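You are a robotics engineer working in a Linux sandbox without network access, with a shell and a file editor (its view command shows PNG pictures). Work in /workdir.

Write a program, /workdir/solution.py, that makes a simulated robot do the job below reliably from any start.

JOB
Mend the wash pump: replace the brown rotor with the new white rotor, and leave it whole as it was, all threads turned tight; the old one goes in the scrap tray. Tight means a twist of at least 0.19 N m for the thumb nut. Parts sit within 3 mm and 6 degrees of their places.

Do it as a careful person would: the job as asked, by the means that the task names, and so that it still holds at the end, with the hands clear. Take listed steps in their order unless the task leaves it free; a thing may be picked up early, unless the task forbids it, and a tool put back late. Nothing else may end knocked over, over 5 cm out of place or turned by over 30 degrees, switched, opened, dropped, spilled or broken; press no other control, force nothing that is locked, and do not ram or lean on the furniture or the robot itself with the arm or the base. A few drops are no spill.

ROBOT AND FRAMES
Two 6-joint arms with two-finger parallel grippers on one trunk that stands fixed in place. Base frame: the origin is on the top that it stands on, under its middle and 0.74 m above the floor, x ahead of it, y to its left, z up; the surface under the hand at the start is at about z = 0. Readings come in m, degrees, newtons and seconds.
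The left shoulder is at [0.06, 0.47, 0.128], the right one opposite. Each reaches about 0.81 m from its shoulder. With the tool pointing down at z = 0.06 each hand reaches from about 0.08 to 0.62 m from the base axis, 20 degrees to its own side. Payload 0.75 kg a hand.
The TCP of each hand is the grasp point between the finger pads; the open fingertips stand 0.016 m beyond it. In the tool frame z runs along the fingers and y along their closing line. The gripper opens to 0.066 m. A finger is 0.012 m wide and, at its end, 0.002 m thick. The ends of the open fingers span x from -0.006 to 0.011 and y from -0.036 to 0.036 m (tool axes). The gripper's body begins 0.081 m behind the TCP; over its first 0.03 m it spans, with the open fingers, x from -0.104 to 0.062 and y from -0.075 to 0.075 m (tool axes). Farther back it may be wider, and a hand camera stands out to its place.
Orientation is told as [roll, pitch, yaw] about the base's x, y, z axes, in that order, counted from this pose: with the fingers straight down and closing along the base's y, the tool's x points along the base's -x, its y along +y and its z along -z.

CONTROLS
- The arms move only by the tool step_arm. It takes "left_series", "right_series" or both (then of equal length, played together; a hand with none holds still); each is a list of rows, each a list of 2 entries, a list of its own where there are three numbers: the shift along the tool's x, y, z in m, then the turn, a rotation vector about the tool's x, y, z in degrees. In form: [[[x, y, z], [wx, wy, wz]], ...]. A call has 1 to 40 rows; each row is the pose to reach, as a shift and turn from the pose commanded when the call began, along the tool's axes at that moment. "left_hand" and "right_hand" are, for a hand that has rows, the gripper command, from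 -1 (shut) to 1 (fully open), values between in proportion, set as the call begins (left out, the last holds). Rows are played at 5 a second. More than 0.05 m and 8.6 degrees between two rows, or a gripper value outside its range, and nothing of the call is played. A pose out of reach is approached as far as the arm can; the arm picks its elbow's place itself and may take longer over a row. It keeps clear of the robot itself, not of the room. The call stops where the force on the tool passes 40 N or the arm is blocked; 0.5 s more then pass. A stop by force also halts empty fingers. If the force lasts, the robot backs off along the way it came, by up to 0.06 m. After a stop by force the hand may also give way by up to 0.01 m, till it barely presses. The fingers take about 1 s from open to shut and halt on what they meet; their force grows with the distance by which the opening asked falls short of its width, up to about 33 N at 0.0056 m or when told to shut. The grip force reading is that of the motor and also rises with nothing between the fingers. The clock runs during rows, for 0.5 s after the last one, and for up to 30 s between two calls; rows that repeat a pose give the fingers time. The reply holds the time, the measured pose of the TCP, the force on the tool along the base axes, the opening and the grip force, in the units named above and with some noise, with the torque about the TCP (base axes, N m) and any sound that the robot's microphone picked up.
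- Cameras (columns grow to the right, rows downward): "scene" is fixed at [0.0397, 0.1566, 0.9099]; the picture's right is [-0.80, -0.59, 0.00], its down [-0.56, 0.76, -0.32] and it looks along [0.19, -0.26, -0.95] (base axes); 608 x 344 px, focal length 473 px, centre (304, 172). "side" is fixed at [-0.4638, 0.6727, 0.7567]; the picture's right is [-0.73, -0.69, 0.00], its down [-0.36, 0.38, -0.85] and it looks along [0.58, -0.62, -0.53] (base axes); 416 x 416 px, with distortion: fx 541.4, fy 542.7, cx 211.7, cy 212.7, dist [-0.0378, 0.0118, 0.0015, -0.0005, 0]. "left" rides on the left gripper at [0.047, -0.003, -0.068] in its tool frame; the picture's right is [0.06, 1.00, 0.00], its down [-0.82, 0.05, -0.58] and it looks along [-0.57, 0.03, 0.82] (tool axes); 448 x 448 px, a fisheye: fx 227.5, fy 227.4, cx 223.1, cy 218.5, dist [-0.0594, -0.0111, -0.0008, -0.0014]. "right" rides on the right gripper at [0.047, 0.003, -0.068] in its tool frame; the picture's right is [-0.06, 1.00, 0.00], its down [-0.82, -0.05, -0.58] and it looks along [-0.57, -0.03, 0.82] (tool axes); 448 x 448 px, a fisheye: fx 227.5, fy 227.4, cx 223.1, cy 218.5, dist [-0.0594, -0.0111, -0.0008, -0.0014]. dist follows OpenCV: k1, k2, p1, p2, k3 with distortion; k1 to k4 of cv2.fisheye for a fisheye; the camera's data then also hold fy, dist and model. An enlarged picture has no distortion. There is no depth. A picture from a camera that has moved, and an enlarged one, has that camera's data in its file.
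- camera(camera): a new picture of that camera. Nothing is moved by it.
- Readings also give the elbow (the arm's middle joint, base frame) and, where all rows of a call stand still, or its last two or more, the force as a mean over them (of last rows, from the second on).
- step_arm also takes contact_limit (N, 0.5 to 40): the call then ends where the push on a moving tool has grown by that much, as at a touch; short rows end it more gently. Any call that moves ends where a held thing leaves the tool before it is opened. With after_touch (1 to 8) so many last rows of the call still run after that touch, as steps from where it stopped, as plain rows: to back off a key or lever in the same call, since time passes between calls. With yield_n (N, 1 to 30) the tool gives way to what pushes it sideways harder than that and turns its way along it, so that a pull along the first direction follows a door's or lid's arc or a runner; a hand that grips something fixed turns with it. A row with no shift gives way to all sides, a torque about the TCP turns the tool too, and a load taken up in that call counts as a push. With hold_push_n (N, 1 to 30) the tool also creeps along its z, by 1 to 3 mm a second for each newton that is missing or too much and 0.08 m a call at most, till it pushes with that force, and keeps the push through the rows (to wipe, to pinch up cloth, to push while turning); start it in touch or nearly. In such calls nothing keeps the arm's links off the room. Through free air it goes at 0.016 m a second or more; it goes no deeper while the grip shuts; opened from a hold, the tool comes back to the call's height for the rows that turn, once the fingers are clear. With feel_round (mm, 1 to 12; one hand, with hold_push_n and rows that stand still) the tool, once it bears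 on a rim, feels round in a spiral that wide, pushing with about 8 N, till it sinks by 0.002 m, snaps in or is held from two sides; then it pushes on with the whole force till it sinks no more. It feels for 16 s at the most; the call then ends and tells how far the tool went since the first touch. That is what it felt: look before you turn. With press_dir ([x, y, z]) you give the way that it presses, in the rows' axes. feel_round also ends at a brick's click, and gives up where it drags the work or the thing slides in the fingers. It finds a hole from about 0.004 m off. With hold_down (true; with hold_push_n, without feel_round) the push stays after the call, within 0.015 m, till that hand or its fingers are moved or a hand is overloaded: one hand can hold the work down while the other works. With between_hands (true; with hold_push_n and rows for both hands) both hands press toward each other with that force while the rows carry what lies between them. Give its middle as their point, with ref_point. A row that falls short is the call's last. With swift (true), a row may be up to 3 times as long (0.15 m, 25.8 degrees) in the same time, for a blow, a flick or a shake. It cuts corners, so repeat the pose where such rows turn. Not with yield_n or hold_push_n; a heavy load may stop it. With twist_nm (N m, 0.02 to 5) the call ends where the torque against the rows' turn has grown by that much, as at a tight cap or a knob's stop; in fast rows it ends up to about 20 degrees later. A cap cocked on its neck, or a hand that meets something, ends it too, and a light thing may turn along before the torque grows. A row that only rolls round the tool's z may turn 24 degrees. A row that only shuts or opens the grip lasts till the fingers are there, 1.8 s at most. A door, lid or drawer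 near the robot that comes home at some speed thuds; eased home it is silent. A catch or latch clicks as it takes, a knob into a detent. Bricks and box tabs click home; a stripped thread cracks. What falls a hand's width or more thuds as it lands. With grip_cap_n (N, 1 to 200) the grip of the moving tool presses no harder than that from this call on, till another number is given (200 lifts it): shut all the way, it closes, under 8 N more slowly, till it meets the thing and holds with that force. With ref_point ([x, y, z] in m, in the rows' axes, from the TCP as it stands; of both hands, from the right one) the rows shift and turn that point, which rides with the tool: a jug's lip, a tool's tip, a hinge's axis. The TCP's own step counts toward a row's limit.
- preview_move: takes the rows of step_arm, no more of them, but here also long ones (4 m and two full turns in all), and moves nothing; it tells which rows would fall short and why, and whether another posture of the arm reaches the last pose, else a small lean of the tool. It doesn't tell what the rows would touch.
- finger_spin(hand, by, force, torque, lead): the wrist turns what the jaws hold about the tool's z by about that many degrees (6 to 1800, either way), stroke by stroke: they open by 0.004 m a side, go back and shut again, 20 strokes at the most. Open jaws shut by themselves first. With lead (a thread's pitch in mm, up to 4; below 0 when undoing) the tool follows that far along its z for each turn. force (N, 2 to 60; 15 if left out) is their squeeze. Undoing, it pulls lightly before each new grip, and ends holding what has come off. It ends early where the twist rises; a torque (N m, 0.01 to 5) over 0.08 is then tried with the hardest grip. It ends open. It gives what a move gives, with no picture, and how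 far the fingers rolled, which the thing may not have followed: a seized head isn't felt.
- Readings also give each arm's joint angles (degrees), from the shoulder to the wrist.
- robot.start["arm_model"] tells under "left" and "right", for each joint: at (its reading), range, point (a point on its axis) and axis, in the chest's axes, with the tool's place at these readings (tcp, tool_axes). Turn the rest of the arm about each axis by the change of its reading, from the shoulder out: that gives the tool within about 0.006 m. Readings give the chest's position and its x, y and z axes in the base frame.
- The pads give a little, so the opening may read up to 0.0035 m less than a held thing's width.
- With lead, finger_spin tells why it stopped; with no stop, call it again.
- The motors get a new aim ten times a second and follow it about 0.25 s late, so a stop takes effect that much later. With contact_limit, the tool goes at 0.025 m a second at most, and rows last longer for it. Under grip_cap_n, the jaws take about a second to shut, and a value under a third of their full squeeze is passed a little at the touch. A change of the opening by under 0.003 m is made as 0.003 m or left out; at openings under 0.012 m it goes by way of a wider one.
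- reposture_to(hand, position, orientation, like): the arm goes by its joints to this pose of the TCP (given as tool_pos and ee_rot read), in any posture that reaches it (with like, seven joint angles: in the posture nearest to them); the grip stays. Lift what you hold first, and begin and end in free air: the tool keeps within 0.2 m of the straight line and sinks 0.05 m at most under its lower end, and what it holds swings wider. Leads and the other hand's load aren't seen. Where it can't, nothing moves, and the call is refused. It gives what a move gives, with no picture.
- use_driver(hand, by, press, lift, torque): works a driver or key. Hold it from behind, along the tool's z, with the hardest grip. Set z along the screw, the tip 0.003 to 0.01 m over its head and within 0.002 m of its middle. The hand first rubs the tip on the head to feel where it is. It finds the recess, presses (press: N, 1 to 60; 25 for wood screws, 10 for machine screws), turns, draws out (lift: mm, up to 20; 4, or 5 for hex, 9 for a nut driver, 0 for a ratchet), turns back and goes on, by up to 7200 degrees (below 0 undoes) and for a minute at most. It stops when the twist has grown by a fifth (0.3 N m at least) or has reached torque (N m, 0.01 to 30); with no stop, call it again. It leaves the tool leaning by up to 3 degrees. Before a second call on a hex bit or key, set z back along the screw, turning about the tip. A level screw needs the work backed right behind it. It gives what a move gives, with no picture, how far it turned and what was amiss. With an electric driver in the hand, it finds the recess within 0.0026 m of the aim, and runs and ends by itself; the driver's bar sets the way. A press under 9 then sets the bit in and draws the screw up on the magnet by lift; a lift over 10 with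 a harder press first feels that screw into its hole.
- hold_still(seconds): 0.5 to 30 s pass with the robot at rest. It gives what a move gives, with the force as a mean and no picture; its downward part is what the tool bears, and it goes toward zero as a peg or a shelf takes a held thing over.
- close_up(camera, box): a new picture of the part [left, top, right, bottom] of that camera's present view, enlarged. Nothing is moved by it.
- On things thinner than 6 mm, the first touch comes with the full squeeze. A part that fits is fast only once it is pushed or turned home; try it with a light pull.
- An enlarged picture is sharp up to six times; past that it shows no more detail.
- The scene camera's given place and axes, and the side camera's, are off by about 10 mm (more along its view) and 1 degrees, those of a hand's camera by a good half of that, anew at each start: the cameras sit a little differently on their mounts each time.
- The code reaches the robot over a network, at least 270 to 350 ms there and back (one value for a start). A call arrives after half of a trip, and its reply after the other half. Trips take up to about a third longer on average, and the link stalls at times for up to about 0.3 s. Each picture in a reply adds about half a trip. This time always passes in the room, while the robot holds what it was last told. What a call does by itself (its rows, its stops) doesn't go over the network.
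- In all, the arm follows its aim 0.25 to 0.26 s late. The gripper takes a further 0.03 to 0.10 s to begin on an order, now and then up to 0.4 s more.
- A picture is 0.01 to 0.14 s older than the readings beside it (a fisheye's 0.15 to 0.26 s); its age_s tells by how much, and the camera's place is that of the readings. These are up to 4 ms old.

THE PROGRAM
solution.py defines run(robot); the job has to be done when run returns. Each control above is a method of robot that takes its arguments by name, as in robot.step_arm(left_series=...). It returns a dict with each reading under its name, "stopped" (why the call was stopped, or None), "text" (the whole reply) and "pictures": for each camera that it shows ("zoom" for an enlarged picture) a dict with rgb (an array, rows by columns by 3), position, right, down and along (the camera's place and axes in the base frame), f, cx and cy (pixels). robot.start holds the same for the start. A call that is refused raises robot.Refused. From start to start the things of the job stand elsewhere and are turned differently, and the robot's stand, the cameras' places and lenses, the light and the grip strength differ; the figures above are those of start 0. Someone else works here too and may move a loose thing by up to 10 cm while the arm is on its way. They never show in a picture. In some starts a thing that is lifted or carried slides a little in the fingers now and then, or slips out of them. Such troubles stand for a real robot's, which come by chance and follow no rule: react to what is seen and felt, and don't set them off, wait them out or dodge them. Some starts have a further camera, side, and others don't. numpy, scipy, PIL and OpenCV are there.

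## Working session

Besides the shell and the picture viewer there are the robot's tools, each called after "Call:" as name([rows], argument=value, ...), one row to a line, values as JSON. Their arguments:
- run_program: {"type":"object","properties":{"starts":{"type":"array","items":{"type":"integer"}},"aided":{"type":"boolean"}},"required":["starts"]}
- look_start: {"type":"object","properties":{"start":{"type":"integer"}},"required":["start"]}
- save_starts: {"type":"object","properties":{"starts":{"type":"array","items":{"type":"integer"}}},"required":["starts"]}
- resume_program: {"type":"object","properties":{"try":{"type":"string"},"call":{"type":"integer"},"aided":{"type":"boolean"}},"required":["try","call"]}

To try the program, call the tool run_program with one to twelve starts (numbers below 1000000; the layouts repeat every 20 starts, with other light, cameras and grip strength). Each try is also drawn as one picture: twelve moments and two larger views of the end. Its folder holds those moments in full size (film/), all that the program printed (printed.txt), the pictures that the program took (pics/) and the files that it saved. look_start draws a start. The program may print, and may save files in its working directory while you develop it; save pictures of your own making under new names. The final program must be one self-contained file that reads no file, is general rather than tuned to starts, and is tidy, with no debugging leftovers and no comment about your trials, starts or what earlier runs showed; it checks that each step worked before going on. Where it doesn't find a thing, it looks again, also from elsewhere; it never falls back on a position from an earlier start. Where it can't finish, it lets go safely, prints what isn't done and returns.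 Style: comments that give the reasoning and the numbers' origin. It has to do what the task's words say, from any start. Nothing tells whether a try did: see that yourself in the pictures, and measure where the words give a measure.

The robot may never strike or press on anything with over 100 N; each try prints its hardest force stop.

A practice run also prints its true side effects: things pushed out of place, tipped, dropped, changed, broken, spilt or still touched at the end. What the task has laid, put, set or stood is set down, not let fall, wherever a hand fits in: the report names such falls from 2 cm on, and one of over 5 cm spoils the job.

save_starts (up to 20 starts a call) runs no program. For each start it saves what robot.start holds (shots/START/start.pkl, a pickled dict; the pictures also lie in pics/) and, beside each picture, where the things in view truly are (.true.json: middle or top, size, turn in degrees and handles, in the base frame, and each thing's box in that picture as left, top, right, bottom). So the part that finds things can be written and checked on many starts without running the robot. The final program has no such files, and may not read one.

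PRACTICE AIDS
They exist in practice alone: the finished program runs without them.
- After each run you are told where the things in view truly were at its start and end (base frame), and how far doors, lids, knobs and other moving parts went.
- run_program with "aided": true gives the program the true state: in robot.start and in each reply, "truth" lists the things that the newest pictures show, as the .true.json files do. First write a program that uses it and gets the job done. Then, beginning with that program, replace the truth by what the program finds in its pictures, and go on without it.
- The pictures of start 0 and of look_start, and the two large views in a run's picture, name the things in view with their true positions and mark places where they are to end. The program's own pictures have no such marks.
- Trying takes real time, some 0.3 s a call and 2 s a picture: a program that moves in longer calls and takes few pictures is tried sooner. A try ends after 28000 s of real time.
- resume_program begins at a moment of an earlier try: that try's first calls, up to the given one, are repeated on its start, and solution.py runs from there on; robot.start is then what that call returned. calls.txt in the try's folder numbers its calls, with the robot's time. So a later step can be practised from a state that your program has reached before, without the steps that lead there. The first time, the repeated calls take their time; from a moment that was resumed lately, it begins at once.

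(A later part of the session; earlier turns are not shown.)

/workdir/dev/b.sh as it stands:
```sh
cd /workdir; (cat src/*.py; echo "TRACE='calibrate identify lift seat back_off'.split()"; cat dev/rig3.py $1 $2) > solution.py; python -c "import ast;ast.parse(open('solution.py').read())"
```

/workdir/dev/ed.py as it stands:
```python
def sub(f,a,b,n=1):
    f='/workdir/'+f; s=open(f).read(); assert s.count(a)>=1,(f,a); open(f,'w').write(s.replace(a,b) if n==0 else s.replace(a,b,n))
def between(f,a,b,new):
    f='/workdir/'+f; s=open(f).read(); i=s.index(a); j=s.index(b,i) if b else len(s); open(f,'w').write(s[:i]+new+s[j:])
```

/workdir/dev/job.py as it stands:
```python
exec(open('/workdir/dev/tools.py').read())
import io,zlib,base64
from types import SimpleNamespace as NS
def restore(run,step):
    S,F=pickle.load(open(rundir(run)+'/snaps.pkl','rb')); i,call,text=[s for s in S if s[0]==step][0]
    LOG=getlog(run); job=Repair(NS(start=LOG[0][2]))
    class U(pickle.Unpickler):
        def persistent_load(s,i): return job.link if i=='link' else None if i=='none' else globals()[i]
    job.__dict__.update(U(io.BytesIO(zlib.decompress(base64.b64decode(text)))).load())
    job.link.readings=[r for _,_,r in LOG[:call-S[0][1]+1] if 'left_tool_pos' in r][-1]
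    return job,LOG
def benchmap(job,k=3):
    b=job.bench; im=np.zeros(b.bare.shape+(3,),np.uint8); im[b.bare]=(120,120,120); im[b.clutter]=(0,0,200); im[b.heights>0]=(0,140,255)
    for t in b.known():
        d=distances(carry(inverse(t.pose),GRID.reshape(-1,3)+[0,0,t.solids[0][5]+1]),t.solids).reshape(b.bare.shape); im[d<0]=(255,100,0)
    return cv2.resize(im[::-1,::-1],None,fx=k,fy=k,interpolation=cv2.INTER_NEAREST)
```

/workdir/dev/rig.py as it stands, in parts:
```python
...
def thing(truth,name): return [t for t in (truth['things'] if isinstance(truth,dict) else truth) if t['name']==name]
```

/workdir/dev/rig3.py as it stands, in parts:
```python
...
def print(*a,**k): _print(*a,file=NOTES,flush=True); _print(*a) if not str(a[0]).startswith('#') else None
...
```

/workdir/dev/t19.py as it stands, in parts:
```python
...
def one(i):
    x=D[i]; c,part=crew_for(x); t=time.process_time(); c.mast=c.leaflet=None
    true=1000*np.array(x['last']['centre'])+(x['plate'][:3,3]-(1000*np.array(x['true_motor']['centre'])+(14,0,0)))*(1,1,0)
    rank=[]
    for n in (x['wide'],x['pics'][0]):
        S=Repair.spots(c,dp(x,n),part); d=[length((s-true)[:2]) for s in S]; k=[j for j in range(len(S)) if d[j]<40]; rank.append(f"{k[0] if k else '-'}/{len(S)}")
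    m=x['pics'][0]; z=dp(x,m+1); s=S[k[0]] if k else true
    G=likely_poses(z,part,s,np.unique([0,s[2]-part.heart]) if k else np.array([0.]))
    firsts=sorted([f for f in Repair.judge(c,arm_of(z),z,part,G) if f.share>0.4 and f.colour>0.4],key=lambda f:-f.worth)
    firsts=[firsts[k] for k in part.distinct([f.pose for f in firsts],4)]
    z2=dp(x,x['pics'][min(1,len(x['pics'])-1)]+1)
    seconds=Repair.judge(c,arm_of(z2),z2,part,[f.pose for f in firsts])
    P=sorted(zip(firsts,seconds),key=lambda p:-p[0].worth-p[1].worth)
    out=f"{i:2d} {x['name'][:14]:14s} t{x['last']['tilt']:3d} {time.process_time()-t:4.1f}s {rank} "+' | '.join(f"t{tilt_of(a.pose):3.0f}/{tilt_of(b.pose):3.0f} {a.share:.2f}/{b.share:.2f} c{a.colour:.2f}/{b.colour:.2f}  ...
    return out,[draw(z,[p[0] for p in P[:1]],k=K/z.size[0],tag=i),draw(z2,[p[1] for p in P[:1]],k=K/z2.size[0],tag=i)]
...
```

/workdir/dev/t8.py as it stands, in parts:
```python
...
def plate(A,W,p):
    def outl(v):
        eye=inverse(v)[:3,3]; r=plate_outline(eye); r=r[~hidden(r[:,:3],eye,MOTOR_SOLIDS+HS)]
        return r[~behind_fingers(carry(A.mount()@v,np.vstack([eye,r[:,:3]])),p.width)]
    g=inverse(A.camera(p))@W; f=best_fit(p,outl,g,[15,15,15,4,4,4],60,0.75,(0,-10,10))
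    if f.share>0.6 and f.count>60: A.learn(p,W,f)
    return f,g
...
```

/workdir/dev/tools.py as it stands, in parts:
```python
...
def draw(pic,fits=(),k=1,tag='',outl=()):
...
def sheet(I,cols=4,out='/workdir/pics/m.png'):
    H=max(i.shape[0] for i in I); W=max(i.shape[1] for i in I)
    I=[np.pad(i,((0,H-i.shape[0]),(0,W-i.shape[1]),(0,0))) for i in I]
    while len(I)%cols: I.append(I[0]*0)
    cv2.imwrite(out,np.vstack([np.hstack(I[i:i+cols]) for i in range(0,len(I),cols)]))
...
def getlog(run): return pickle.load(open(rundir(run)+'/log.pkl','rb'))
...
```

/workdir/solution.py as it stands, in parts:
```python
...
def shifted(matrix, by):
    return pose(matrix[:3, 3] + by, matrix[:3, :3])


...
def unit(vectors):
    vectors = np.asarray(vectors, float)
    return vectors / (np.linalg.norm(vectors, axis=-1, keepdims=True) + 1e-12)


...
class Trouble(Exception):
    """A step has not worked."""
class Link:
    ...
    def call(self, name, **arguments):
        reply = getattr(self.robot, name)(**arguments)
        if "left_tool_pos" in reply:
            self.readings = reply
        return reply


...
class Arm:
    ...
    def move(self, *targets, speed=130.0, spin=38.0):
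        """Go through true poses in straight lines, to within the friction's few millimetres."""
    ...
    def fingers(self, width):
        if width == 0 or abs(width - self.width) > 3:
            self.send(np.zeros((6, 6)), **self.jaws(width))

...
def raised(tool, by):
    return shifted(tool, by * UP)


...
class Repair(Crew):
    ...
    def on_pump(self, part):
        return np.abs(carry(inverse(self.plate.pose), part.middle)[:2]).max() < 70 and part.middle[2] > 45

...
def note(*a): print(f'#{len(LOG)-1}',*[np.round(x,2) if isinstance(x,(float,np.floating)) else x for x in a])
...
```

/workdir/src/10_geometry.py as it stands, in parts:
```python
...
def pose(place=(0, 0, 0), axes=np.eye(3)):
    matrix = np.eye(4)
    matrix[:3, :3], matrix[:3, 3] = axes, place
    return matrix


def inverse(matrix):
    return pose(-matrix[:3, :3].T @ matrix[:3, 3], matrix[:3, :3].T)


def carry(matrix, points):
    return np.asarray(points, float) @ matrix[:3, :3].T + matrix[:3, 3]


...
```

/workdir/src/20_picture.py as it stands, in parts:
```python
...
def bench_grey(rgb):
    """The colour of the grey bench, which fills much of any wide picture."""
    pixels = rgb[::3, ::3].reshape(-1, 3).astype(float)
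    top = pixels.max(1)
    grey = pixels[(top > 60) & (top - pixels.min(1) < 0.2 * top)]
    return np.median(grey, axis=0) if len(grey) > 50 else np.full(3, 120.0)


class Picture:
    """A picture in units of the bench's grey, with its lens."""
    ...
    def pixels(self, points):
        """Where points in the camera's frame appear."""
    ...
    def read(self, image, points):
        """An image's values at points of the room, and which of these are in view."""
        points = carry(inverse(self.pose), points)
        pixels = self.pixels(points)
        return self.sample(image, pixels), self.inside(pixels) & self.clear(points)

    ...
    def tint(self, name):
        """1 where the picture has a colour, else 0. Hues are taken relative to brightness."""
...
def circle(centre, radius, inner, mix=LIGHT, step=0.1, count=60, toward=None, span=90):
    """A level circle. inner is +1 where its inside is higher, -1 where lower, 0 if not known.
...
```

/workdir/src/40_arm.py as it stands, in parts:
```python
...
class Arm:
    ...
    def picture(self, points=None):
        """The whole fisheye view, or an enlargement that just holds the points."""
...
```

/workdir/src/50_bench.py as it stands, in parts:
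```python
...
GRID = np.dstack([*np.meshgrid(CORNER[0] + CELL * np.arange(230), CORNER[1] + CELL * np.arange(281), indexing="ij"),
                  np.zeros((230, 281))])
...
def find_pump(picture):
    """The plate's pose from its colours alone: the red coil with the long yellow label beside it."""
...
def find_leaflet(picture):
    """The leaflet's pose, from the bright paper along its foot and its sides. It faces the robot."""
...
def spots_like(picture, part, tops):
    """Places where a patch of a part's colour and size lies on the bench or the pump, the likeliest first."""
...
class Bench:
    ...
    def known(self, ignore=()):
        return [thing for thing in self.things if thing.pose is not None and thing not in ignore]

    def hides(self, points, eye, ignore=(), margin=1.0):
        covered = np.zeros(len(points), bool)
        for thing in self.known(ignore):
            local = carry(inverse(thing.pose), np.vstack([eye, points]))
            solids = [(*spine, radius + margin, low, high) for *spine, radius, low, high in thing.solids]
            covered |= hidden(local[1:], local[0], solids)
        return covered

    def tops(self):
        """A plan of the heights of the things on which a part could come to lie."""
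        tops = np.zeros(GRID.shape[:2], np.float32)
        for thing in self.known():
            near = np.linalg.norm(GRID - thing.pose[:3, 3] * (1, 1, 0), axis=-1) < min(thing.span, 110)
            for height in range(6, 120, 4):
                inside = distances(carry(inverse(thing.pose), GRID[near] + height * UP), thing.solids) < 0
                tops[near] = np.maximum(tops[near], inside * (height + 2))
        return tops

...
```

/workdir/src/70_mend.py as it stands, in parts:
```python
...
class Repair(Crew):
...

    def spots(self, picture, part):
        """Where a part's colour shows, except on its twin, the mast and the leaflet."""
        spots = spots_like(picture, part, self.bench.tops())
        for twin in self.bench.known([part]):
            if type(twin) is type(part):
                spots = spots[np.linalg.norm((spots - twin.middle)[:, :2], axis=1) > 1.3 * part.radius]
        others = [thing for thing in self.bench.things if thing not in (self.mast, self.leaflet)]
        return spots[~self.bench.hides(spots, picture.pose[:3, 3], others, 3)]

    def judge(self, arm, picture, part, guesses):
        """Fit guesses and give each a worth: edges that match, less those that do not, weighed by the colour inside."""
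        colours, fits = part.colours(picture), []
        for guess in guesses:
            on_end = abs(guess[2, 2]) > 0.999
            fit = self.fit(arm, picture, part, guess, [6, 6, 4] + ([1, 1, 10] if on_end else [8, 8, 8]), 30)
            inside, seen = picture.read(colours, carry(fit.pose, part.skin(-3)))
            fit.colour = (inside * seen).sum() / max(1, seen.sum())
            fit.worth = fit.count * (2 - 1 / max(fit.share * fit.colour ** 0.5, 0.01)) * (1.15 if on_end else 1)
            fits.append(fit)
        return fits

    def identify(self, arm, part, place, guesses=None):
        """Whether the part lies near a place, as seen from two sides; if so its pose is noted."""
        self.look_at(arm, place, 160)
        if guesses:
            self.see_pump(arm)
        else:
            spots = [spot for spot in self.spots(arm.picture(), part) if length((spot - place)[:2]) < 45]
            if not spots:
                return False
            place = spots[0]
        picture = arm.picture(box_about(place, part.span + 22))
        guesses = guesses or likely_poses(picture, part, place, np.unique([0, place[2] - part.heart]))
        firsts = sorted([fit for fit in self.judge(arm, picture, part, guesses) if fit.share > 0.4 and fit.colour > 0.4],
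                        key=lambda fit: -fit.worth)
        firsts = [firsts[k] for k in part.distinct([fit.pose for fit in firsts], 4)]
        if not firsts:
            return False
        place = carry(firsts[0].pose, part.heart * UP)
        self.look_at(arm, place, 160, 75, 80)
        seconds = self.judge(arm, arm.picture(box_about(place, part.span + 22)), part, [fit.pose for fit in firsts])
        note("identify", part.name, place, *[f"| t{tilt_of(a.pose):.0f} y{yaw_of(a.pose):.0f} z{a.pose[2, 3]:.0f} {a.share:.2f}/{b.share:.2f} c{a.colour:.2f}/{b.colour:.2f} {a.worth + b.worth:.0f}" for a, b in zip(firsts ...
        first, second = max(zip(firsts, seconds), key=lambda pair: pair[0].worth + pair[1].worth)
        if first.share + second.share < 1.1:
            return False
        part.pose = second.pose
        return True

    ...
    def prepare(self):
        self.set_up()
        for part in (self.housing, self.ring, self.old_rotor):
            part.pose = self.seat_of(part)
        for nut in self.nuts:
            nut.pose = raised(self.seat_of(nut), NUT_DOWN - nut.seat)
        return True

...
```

View /workdir/pics/m.png

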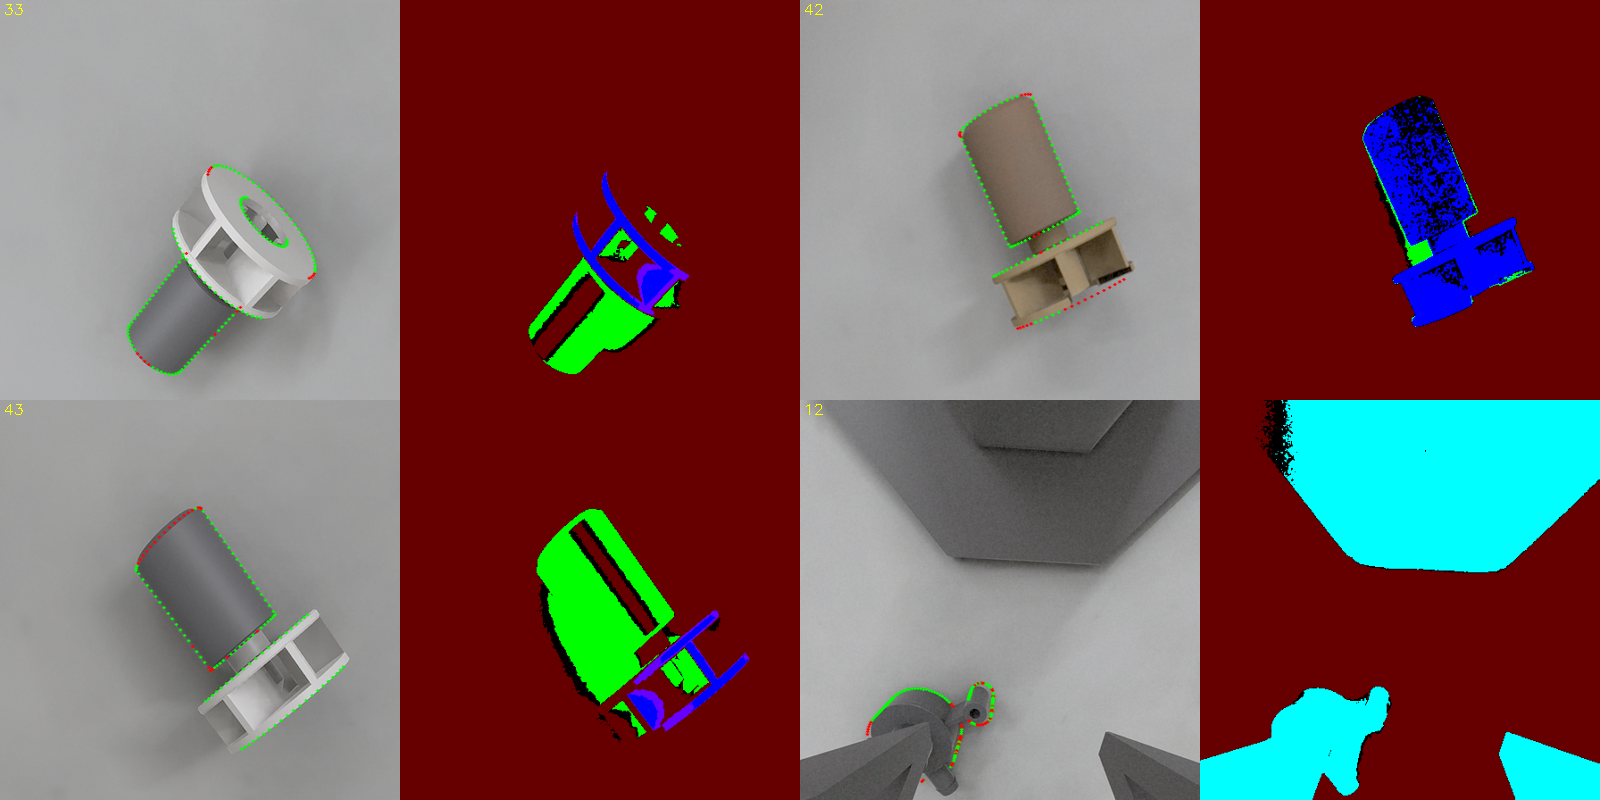

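```bash
cd /workdir && sed -i 's/fit.share > 0.4 and fit.colour > 0.4/fit.share > 0.4 and fit.colour > 0.25/' src/70_mend.py && sed -i 's/f.colour>0.4/f.colour>0.25/' dev/t19.py && cat > dev/t20.py <<'EOF'
exec(open('/workdir/dev/job.py').read())
from multiprocessing import Pool
def one(d):
    LOG=getlog(d); n=[n for n,(name,k,r) in enumerate(LOG) if k.get('camera')=='scene'][0]; r=LOG[n][2]
    job=Repair(NS(start=LOG[0][2])); data=r['pictures']['scene']; p=Picture(data,bench_grey(data['rgb']))
    job.leaflet.pose=find_leaflet(p); job.set_up=lambda:None; job.plate.pose=job.motor.pose=find_pump(p); job.prepare()
    w=[1000*np.array(x['centre']) for _,_,r in LOG[:n+1] for x in r.get('truth',[]) if x['name']=='white rotor']
    S=job.spots(p,job.new_rotor)
    return d[-11:],len(S),(np.linalg.norm(S[:,:2]-w[-1][:2],axis=1)[:6].round() if w else S[:3])
for o in Pool(2).map(one,[d for d in sorted(glob.glob('/workdir/runs/01[67]_*')) if os.path.exists(d+'/log.pkl')],1): print(*o)
EOF
time OMP_NUM_THREADS=1 python dev/t20.py
```

```text
multiprocessing.pool.RemoteTraceback: 
"""
Traceback (most recent call last):
  File "/workdir/dev/t20.py", line 6, in one
    job.leaflet.pose=find_leaflet(p); job.set_up=lambda:None; job.plate.pose=job.motor.pose=find_pump(p); job.prepare()
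                                                                                                          ~~~~~~~~~~~^^
  File "/workdir/src/70_mend.py", line 508, in prepare
    part.pose = self.seat_of(part)
                ~~~~~~~~~~~~^^^^^^
  File "/workdir/src/70_mend.py", line 29, in seat_of
    return self.motor.pose @ pose((0, getattr(part, "stud", 0), part.seat))
           ~~~~~~~~~~~~~~~~^~~~~~~~~~~~~~~~~~~~~~~~~~~~~~~~~~~~~~~~~~~~~~~~
ValueError: matmul: Input operand 0 does not have enough dimensions (has 0, gufunc core with signature (n?,k),(k,m?)->(n?,m?) requires 1)
"""

The above exception was the direct cause of the following exception:

Traceback (most recent call last):
  File "/workdir/dev/t20.py", line 10, in <module>
    for o in Pool(2).map(one,[d for d in sorted(glob.glob('/workdir/runs/01[67]_*')) if os.path.exists(d+'/log.pkl')],1): print(*o)
             ~~~~~~~~~~~^^^^^^^^^^^^^^^^^^^^^^^^^^^^^^^^^^^^^^^^^^^^^^^^^^^^^^^^^^^^^^^^^^^^^^^^^^^^^^^^^^^^^^^^^^^^^^^^
ValueError: matmul: Input operand 0 does not have enough dimensions (has 0, gufunc core with signature (n?,k),(k,m?)->(n?,m?) requires 1)

real	1m7.548s
user	2m0.218s
sys	0m8.877s
```

```bash
cd /workdir && sed -i 's/find_pump(p); job.prepare()/find_pump(p)\n    if job.plate.pose is not None: job.prepare()/; s/return d\[-11:\],len(S)/return d[-11:],job.plate.pose is not None,len(S)/' dev/t20.py && time OMP_NUM_THREADS=1 python dev/t20.py
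```

```text
/016_start0 True 6 [  6. 250.  96. 158. 356. 300.]
016_start10 True 5 [ 14. 416. 507. 447. 562.]
016_start12 False 10 [  9.  83.  97. 187. 716. 514.]
016_start14 True 4 [  6. 420. 416. 400.]
016_start16 True 4 [ 24. 484. 500. 129.]
016_start18 True 5 [ 22. 158. 179. 134. 240.]
016_start19 True 6 [  6. 373. 375. 409. 269. 443.]
/016_start2 True 6 [ 12. 430. 362. 306. 472. 464.]
/016_start3 True 7 [ 20. 413. 365. 372. 362. 445.]
/016_start5 True 5 [248. 307. 253.  14. 242.]
/016_start7 True 6 [ 20. 495. 491. 515. 626. 735.]
/016_start9 True 7 [  2. 157. 101.  86. 184. 141.]
/017_start0 True 6 [  6. 250.  96. 158. 356. 300.]
/017_start1 True 5 [334. 329.  25. 314. 674.]
017_start11 True 6 [ 29. 169. 172. 143. 135. 629.]
017_start13 True 7 [  8. 395. 304. 340. 466. 296.]
017_start15 True 5 [ 15. 369. 378. 381. 370.]
017_start16 True 4 [ 24. 484. 500. 129.]
017_start17 True 7 [319. 305. 353. 374.  18. 501.]
/017_start2 True 6 [ 12. 430. 362. 306. 472. 464.]
/017_start3 True 7 [ 20. 413. 365. 372. 362. 445.]
/017_start4 True 6 [ 14. 145. 327. 226. 426. 109.]
/017_start6 True 5 [ 26.  91. 225. 119. 649.]
/017_start8 True 6 [ 10. 443. 393. 404. 489. 535.]
real	0m57.165s
user	1m45.276s
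sys	0m6.250s
```

```bash
cd /workdir && cat > dev/t21.py <<'EOF'
exec(open('/workdir/dev/job.py').read())
from multiprocessing import Pool
def one(d):
    LOG=getlog(d); n=[n for n,(name,k,r) in enumerate(LOG) if k.get('camera')=='scene'][0]; r=LOG[n][2]
    job=Repair(NS(start=LOG[0][2])); data=r['pictures']['scene']; p=Picture(data,bench_grey(data['rgb']))
    job.leaflet.pose=find_leaflet(p); job.set_up=lambda:None; job.plate.pose=job.motor.pose=find_pump(p)
    if job.plate.pose is not None: job.prepare()
    S=job.spots(p,job.new_rotor); im=draw(p,k=1.4,tag=d[-8:])
    w=cv2.resize(p.tint('white'),im.shape[1::-1])>0.5; im[w]=(im[w]*[1,0.6,1]).astype(np.uint8)
    for j,u in enumerate(p.pixels(carry(inverse(p.pose),S))*1.4): cv2.circle(im,tuple(u.astype(int)),14,(0,0,255),1); cv2.putText(im,str(j),tuple((u+14).astype(int)),0,0.6,(0,0,255),2)
    print(d,S); return im
sheet(Pool(2).map(one,['/workdir/runs/'+a for a in sys.argv[1:]]),2)
EOF
OMP_NUM_THREADS=1 python dev/t21.py 016_start5 017_start1 017_start17 016_start12
```

```text
/workdir/runs/017_start1 [[ 484. -160.   58.]
 [ 456.   32.   38.]
 [ 136.  -84.   38.]
 [ 468.  -76.   58.]
 [ -44.  544.   38.]]
/workdir/runs/016_start12 [[ 304.  -56.   38.]
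 [ 388.  -68.   86.]
 [ 384.   -8.   86.]
 [ 376.  108.   58.]
 [ -52.  556.   38.]
 [-120.  224.   38.]
 [-120.  272.   38.]
 [-120.  332.   38.]
 [-180. -184.   38.]
 [-120.  388.   38.]]
```

View /workdir/pics/m.png

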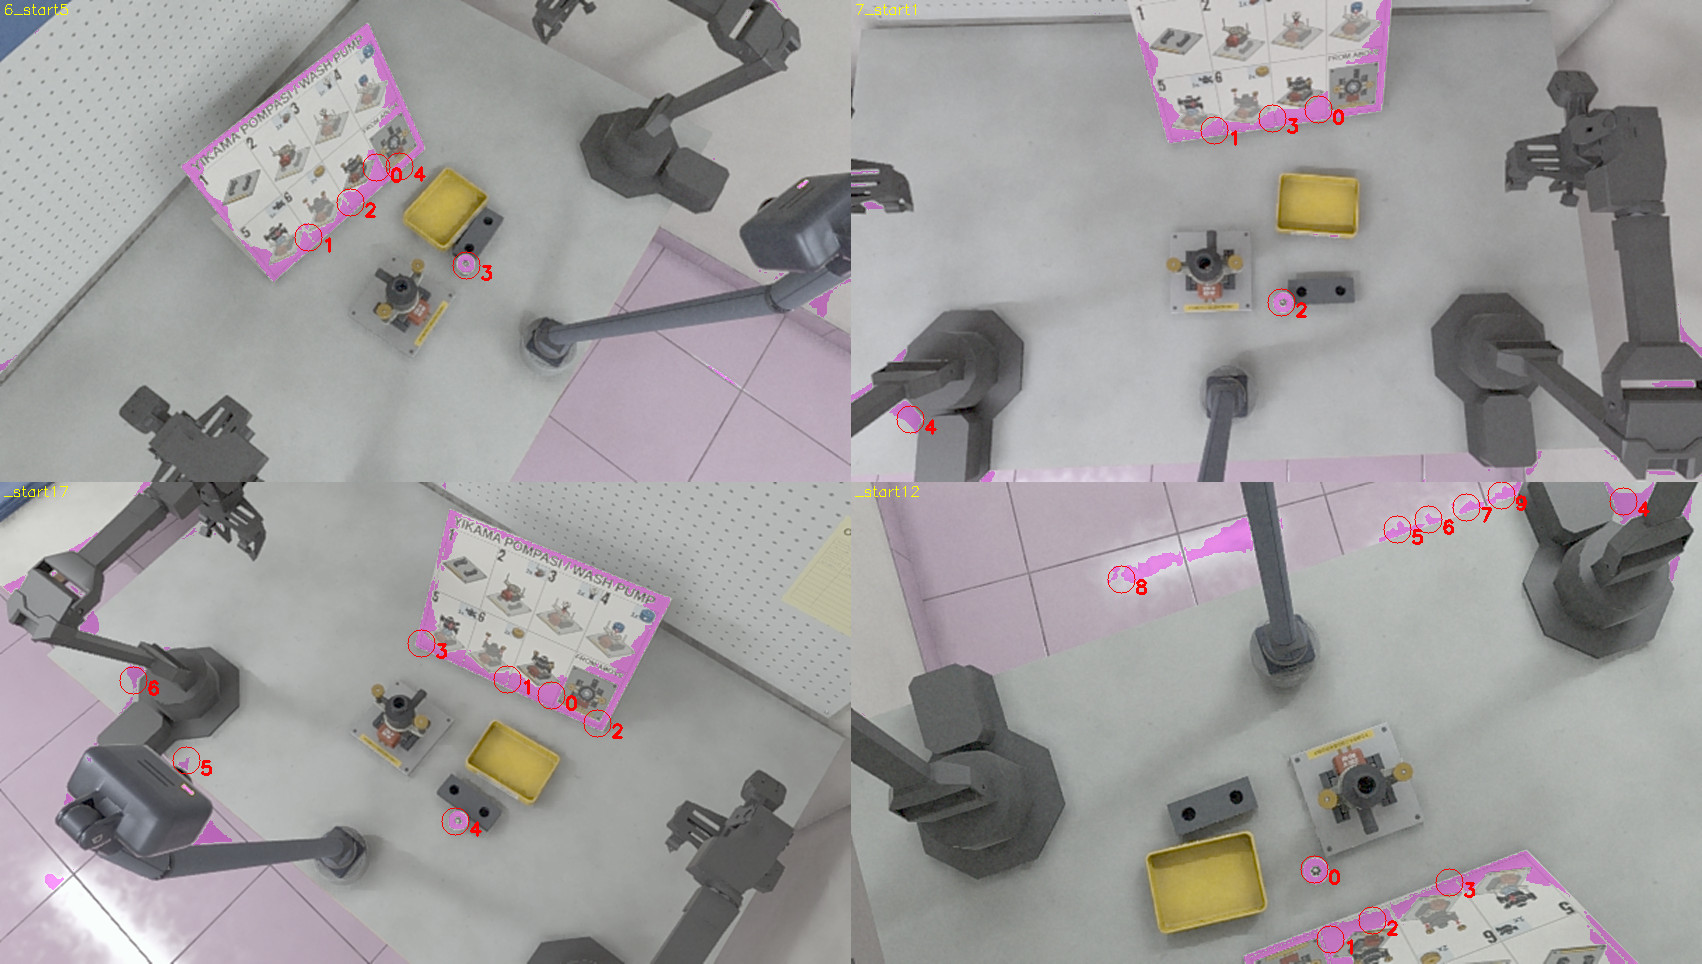

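```bash
cd /workdir && python - <<'EOF'
exec(open('dev/ed.py').read())
between('src/70_mend.py',"    def spots(self, picture, part):","    def judge",'''    def spots(self, picture, part):
        """Where a part's colour shows, except on its twin, the mast and the leaflet."""
        tall, eye = (self.mast, self.leaflet), picture.pose[:3, 3]
        spots = spots_like(picture, part, self.bench.tops(tall))
        for twin in self.bench.known([part]):
            if type(twin) is type(part):
                spots = spots[np.linalg.norm((spots - twin.middle)[:, :2], axis=1) > 1.3 * part.radius]
        behind = eye + (spots - eye) * (eye[2] - 1) / (eye[2] - spots[:, 2:])   # where their rays meet the bench
        return spots[~self.bench.hides(behind, eye, [thing for thing in self.bench.things if thing not in tall], 0)]

''')
sub('src/50_bench.py',"    def tops(self):","    def tops(self, ignore):")
sub('src/50_bench.py',"""        for thing in self.known():
            near = np.linalg.norm(GRID - thing.pose[:3, 3] * (1, 1, 0), axis=-1) < min(thing.span, 110)""","""        for thing in self.known(ignore):
            near = np.linalg.norm(GRID - thing.pose[:3, 3] * (1, 1, 0), axis=-1) < thing.span""")
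EOF
time OMP_NUM_THREADS=1 python dev/t20.py
```

```text
/016_start0 True 1 [6.]
016_start10 True 1 [14.]
016_start12 False 7 [  9. 716. 514. 542. 582. 499.]
016_start14 True 1 [6.]
016_start16 True 2 [ 24. 129.]
016_start18 True 1 [22.]
016_start19 True 3 [  6. 269. 443.]
/016_start2 True 2 [ 12. 464.]
/016_start3 True 2 [ 20. 512.]
/016_start5 True 1 [14.]
/016_start7 True 3 [ 20. 626. 735.]
/016_start9 True 2 [  2. 351.]
/017_start0 True 1 [6.]
/017_start1 True 2 [ 25. 674.]
017_start11 True 2 [ 29. 629.]
017_start13 True 2 [  8. 453.]
017_start15 True 1 [15.]
017_start16 True 2 [ 24. 129.]
017_start17 True 3 [ 18. 501. 681.]
/017_start2 True 2 [ 12. 464.]
/017_start3 True 2 [ 20. 512.]
/017_start4 True 2 [ 14. 435.]
/017_start6 True 2 [ 26. 649.]
/017_start8 True 2 [ 10. 535.]
real	0m55.277s
user	1m38.036s
sys	0m7.518s
```

```bash
cd /workdir && cat > dev/exp_slip.py <<'EOF'

# ---- experiment: let parts slip ----
SL=dict(rng=None,n=0)
def _let_go(arm,why):
    part=arm.held; arm.held=None; arm.fingers(min(66,arm.width+25)); arm.link.call('hold_still',seconds=1.0); arm.fingers(0); arm.held=part
    note('INJECT',part.name,why,part.middle,arm.width)
    if arm.width<2*part.radius-8: raise Trouble('injected slip '+part.name+why)
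_lift=Repair.lift
def _lift2(self,arm,part):
    if SL['rng'] is None:
        SL['rng']=r=np.random.default_rng(int(self.link.robot.start['pictures']['left']['rgb'].astype(np.int64).sum()))
        keys=[(n,w) for n in ('first thumb nut','second thumb nut','housing','diffuser ring') for w in (0,1)]+[('brown rotor',0),('white rotor',0)]
        p=np.array([1,1,1,1,1,1,1,1,2,2.]); SL['plan']={keys[k]:r.choice(['top','carry'],p=[.4,.6]) for k in r.choice(10,NSLIP,False,p/p.sum())}; note('PLAN',SL['plan'])
    r=SL['rng']; back=int(self.tray is not None and not isinstance(part,Rotor)); how=SL['plan'].pop((part.name,back),None)
    _lift(self,arm,part)
    if how=='carry':
        t=raised(arm.tool,45); arm.move(t); way=unit((self.plate.pose[:3,3]-t[:3,3] if not self.on_pump(part) else arm.shoulder-t[:3,3])*(1,1,0))
        arm.move(shifted(t,way*r.uniform(15,70)))
    if how: _let_go(arm,how)
Repair.lift=_lift2
NSLIP=3
EOF
python - <<'EOF'
exec(open('/workdir/dev/ed.py').read())
sub('dev/b.sh',"'calibrate identify lift seat back_off'","'calibrate search identify plan_righting lift park seat scrap back_off'")
EOF
sh dev/b.sh dev/exp_slip.py && python -c "
exec(open('/workdir/solution.py').read())" && rm -f notes.txt
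```

```text
(no output)
```

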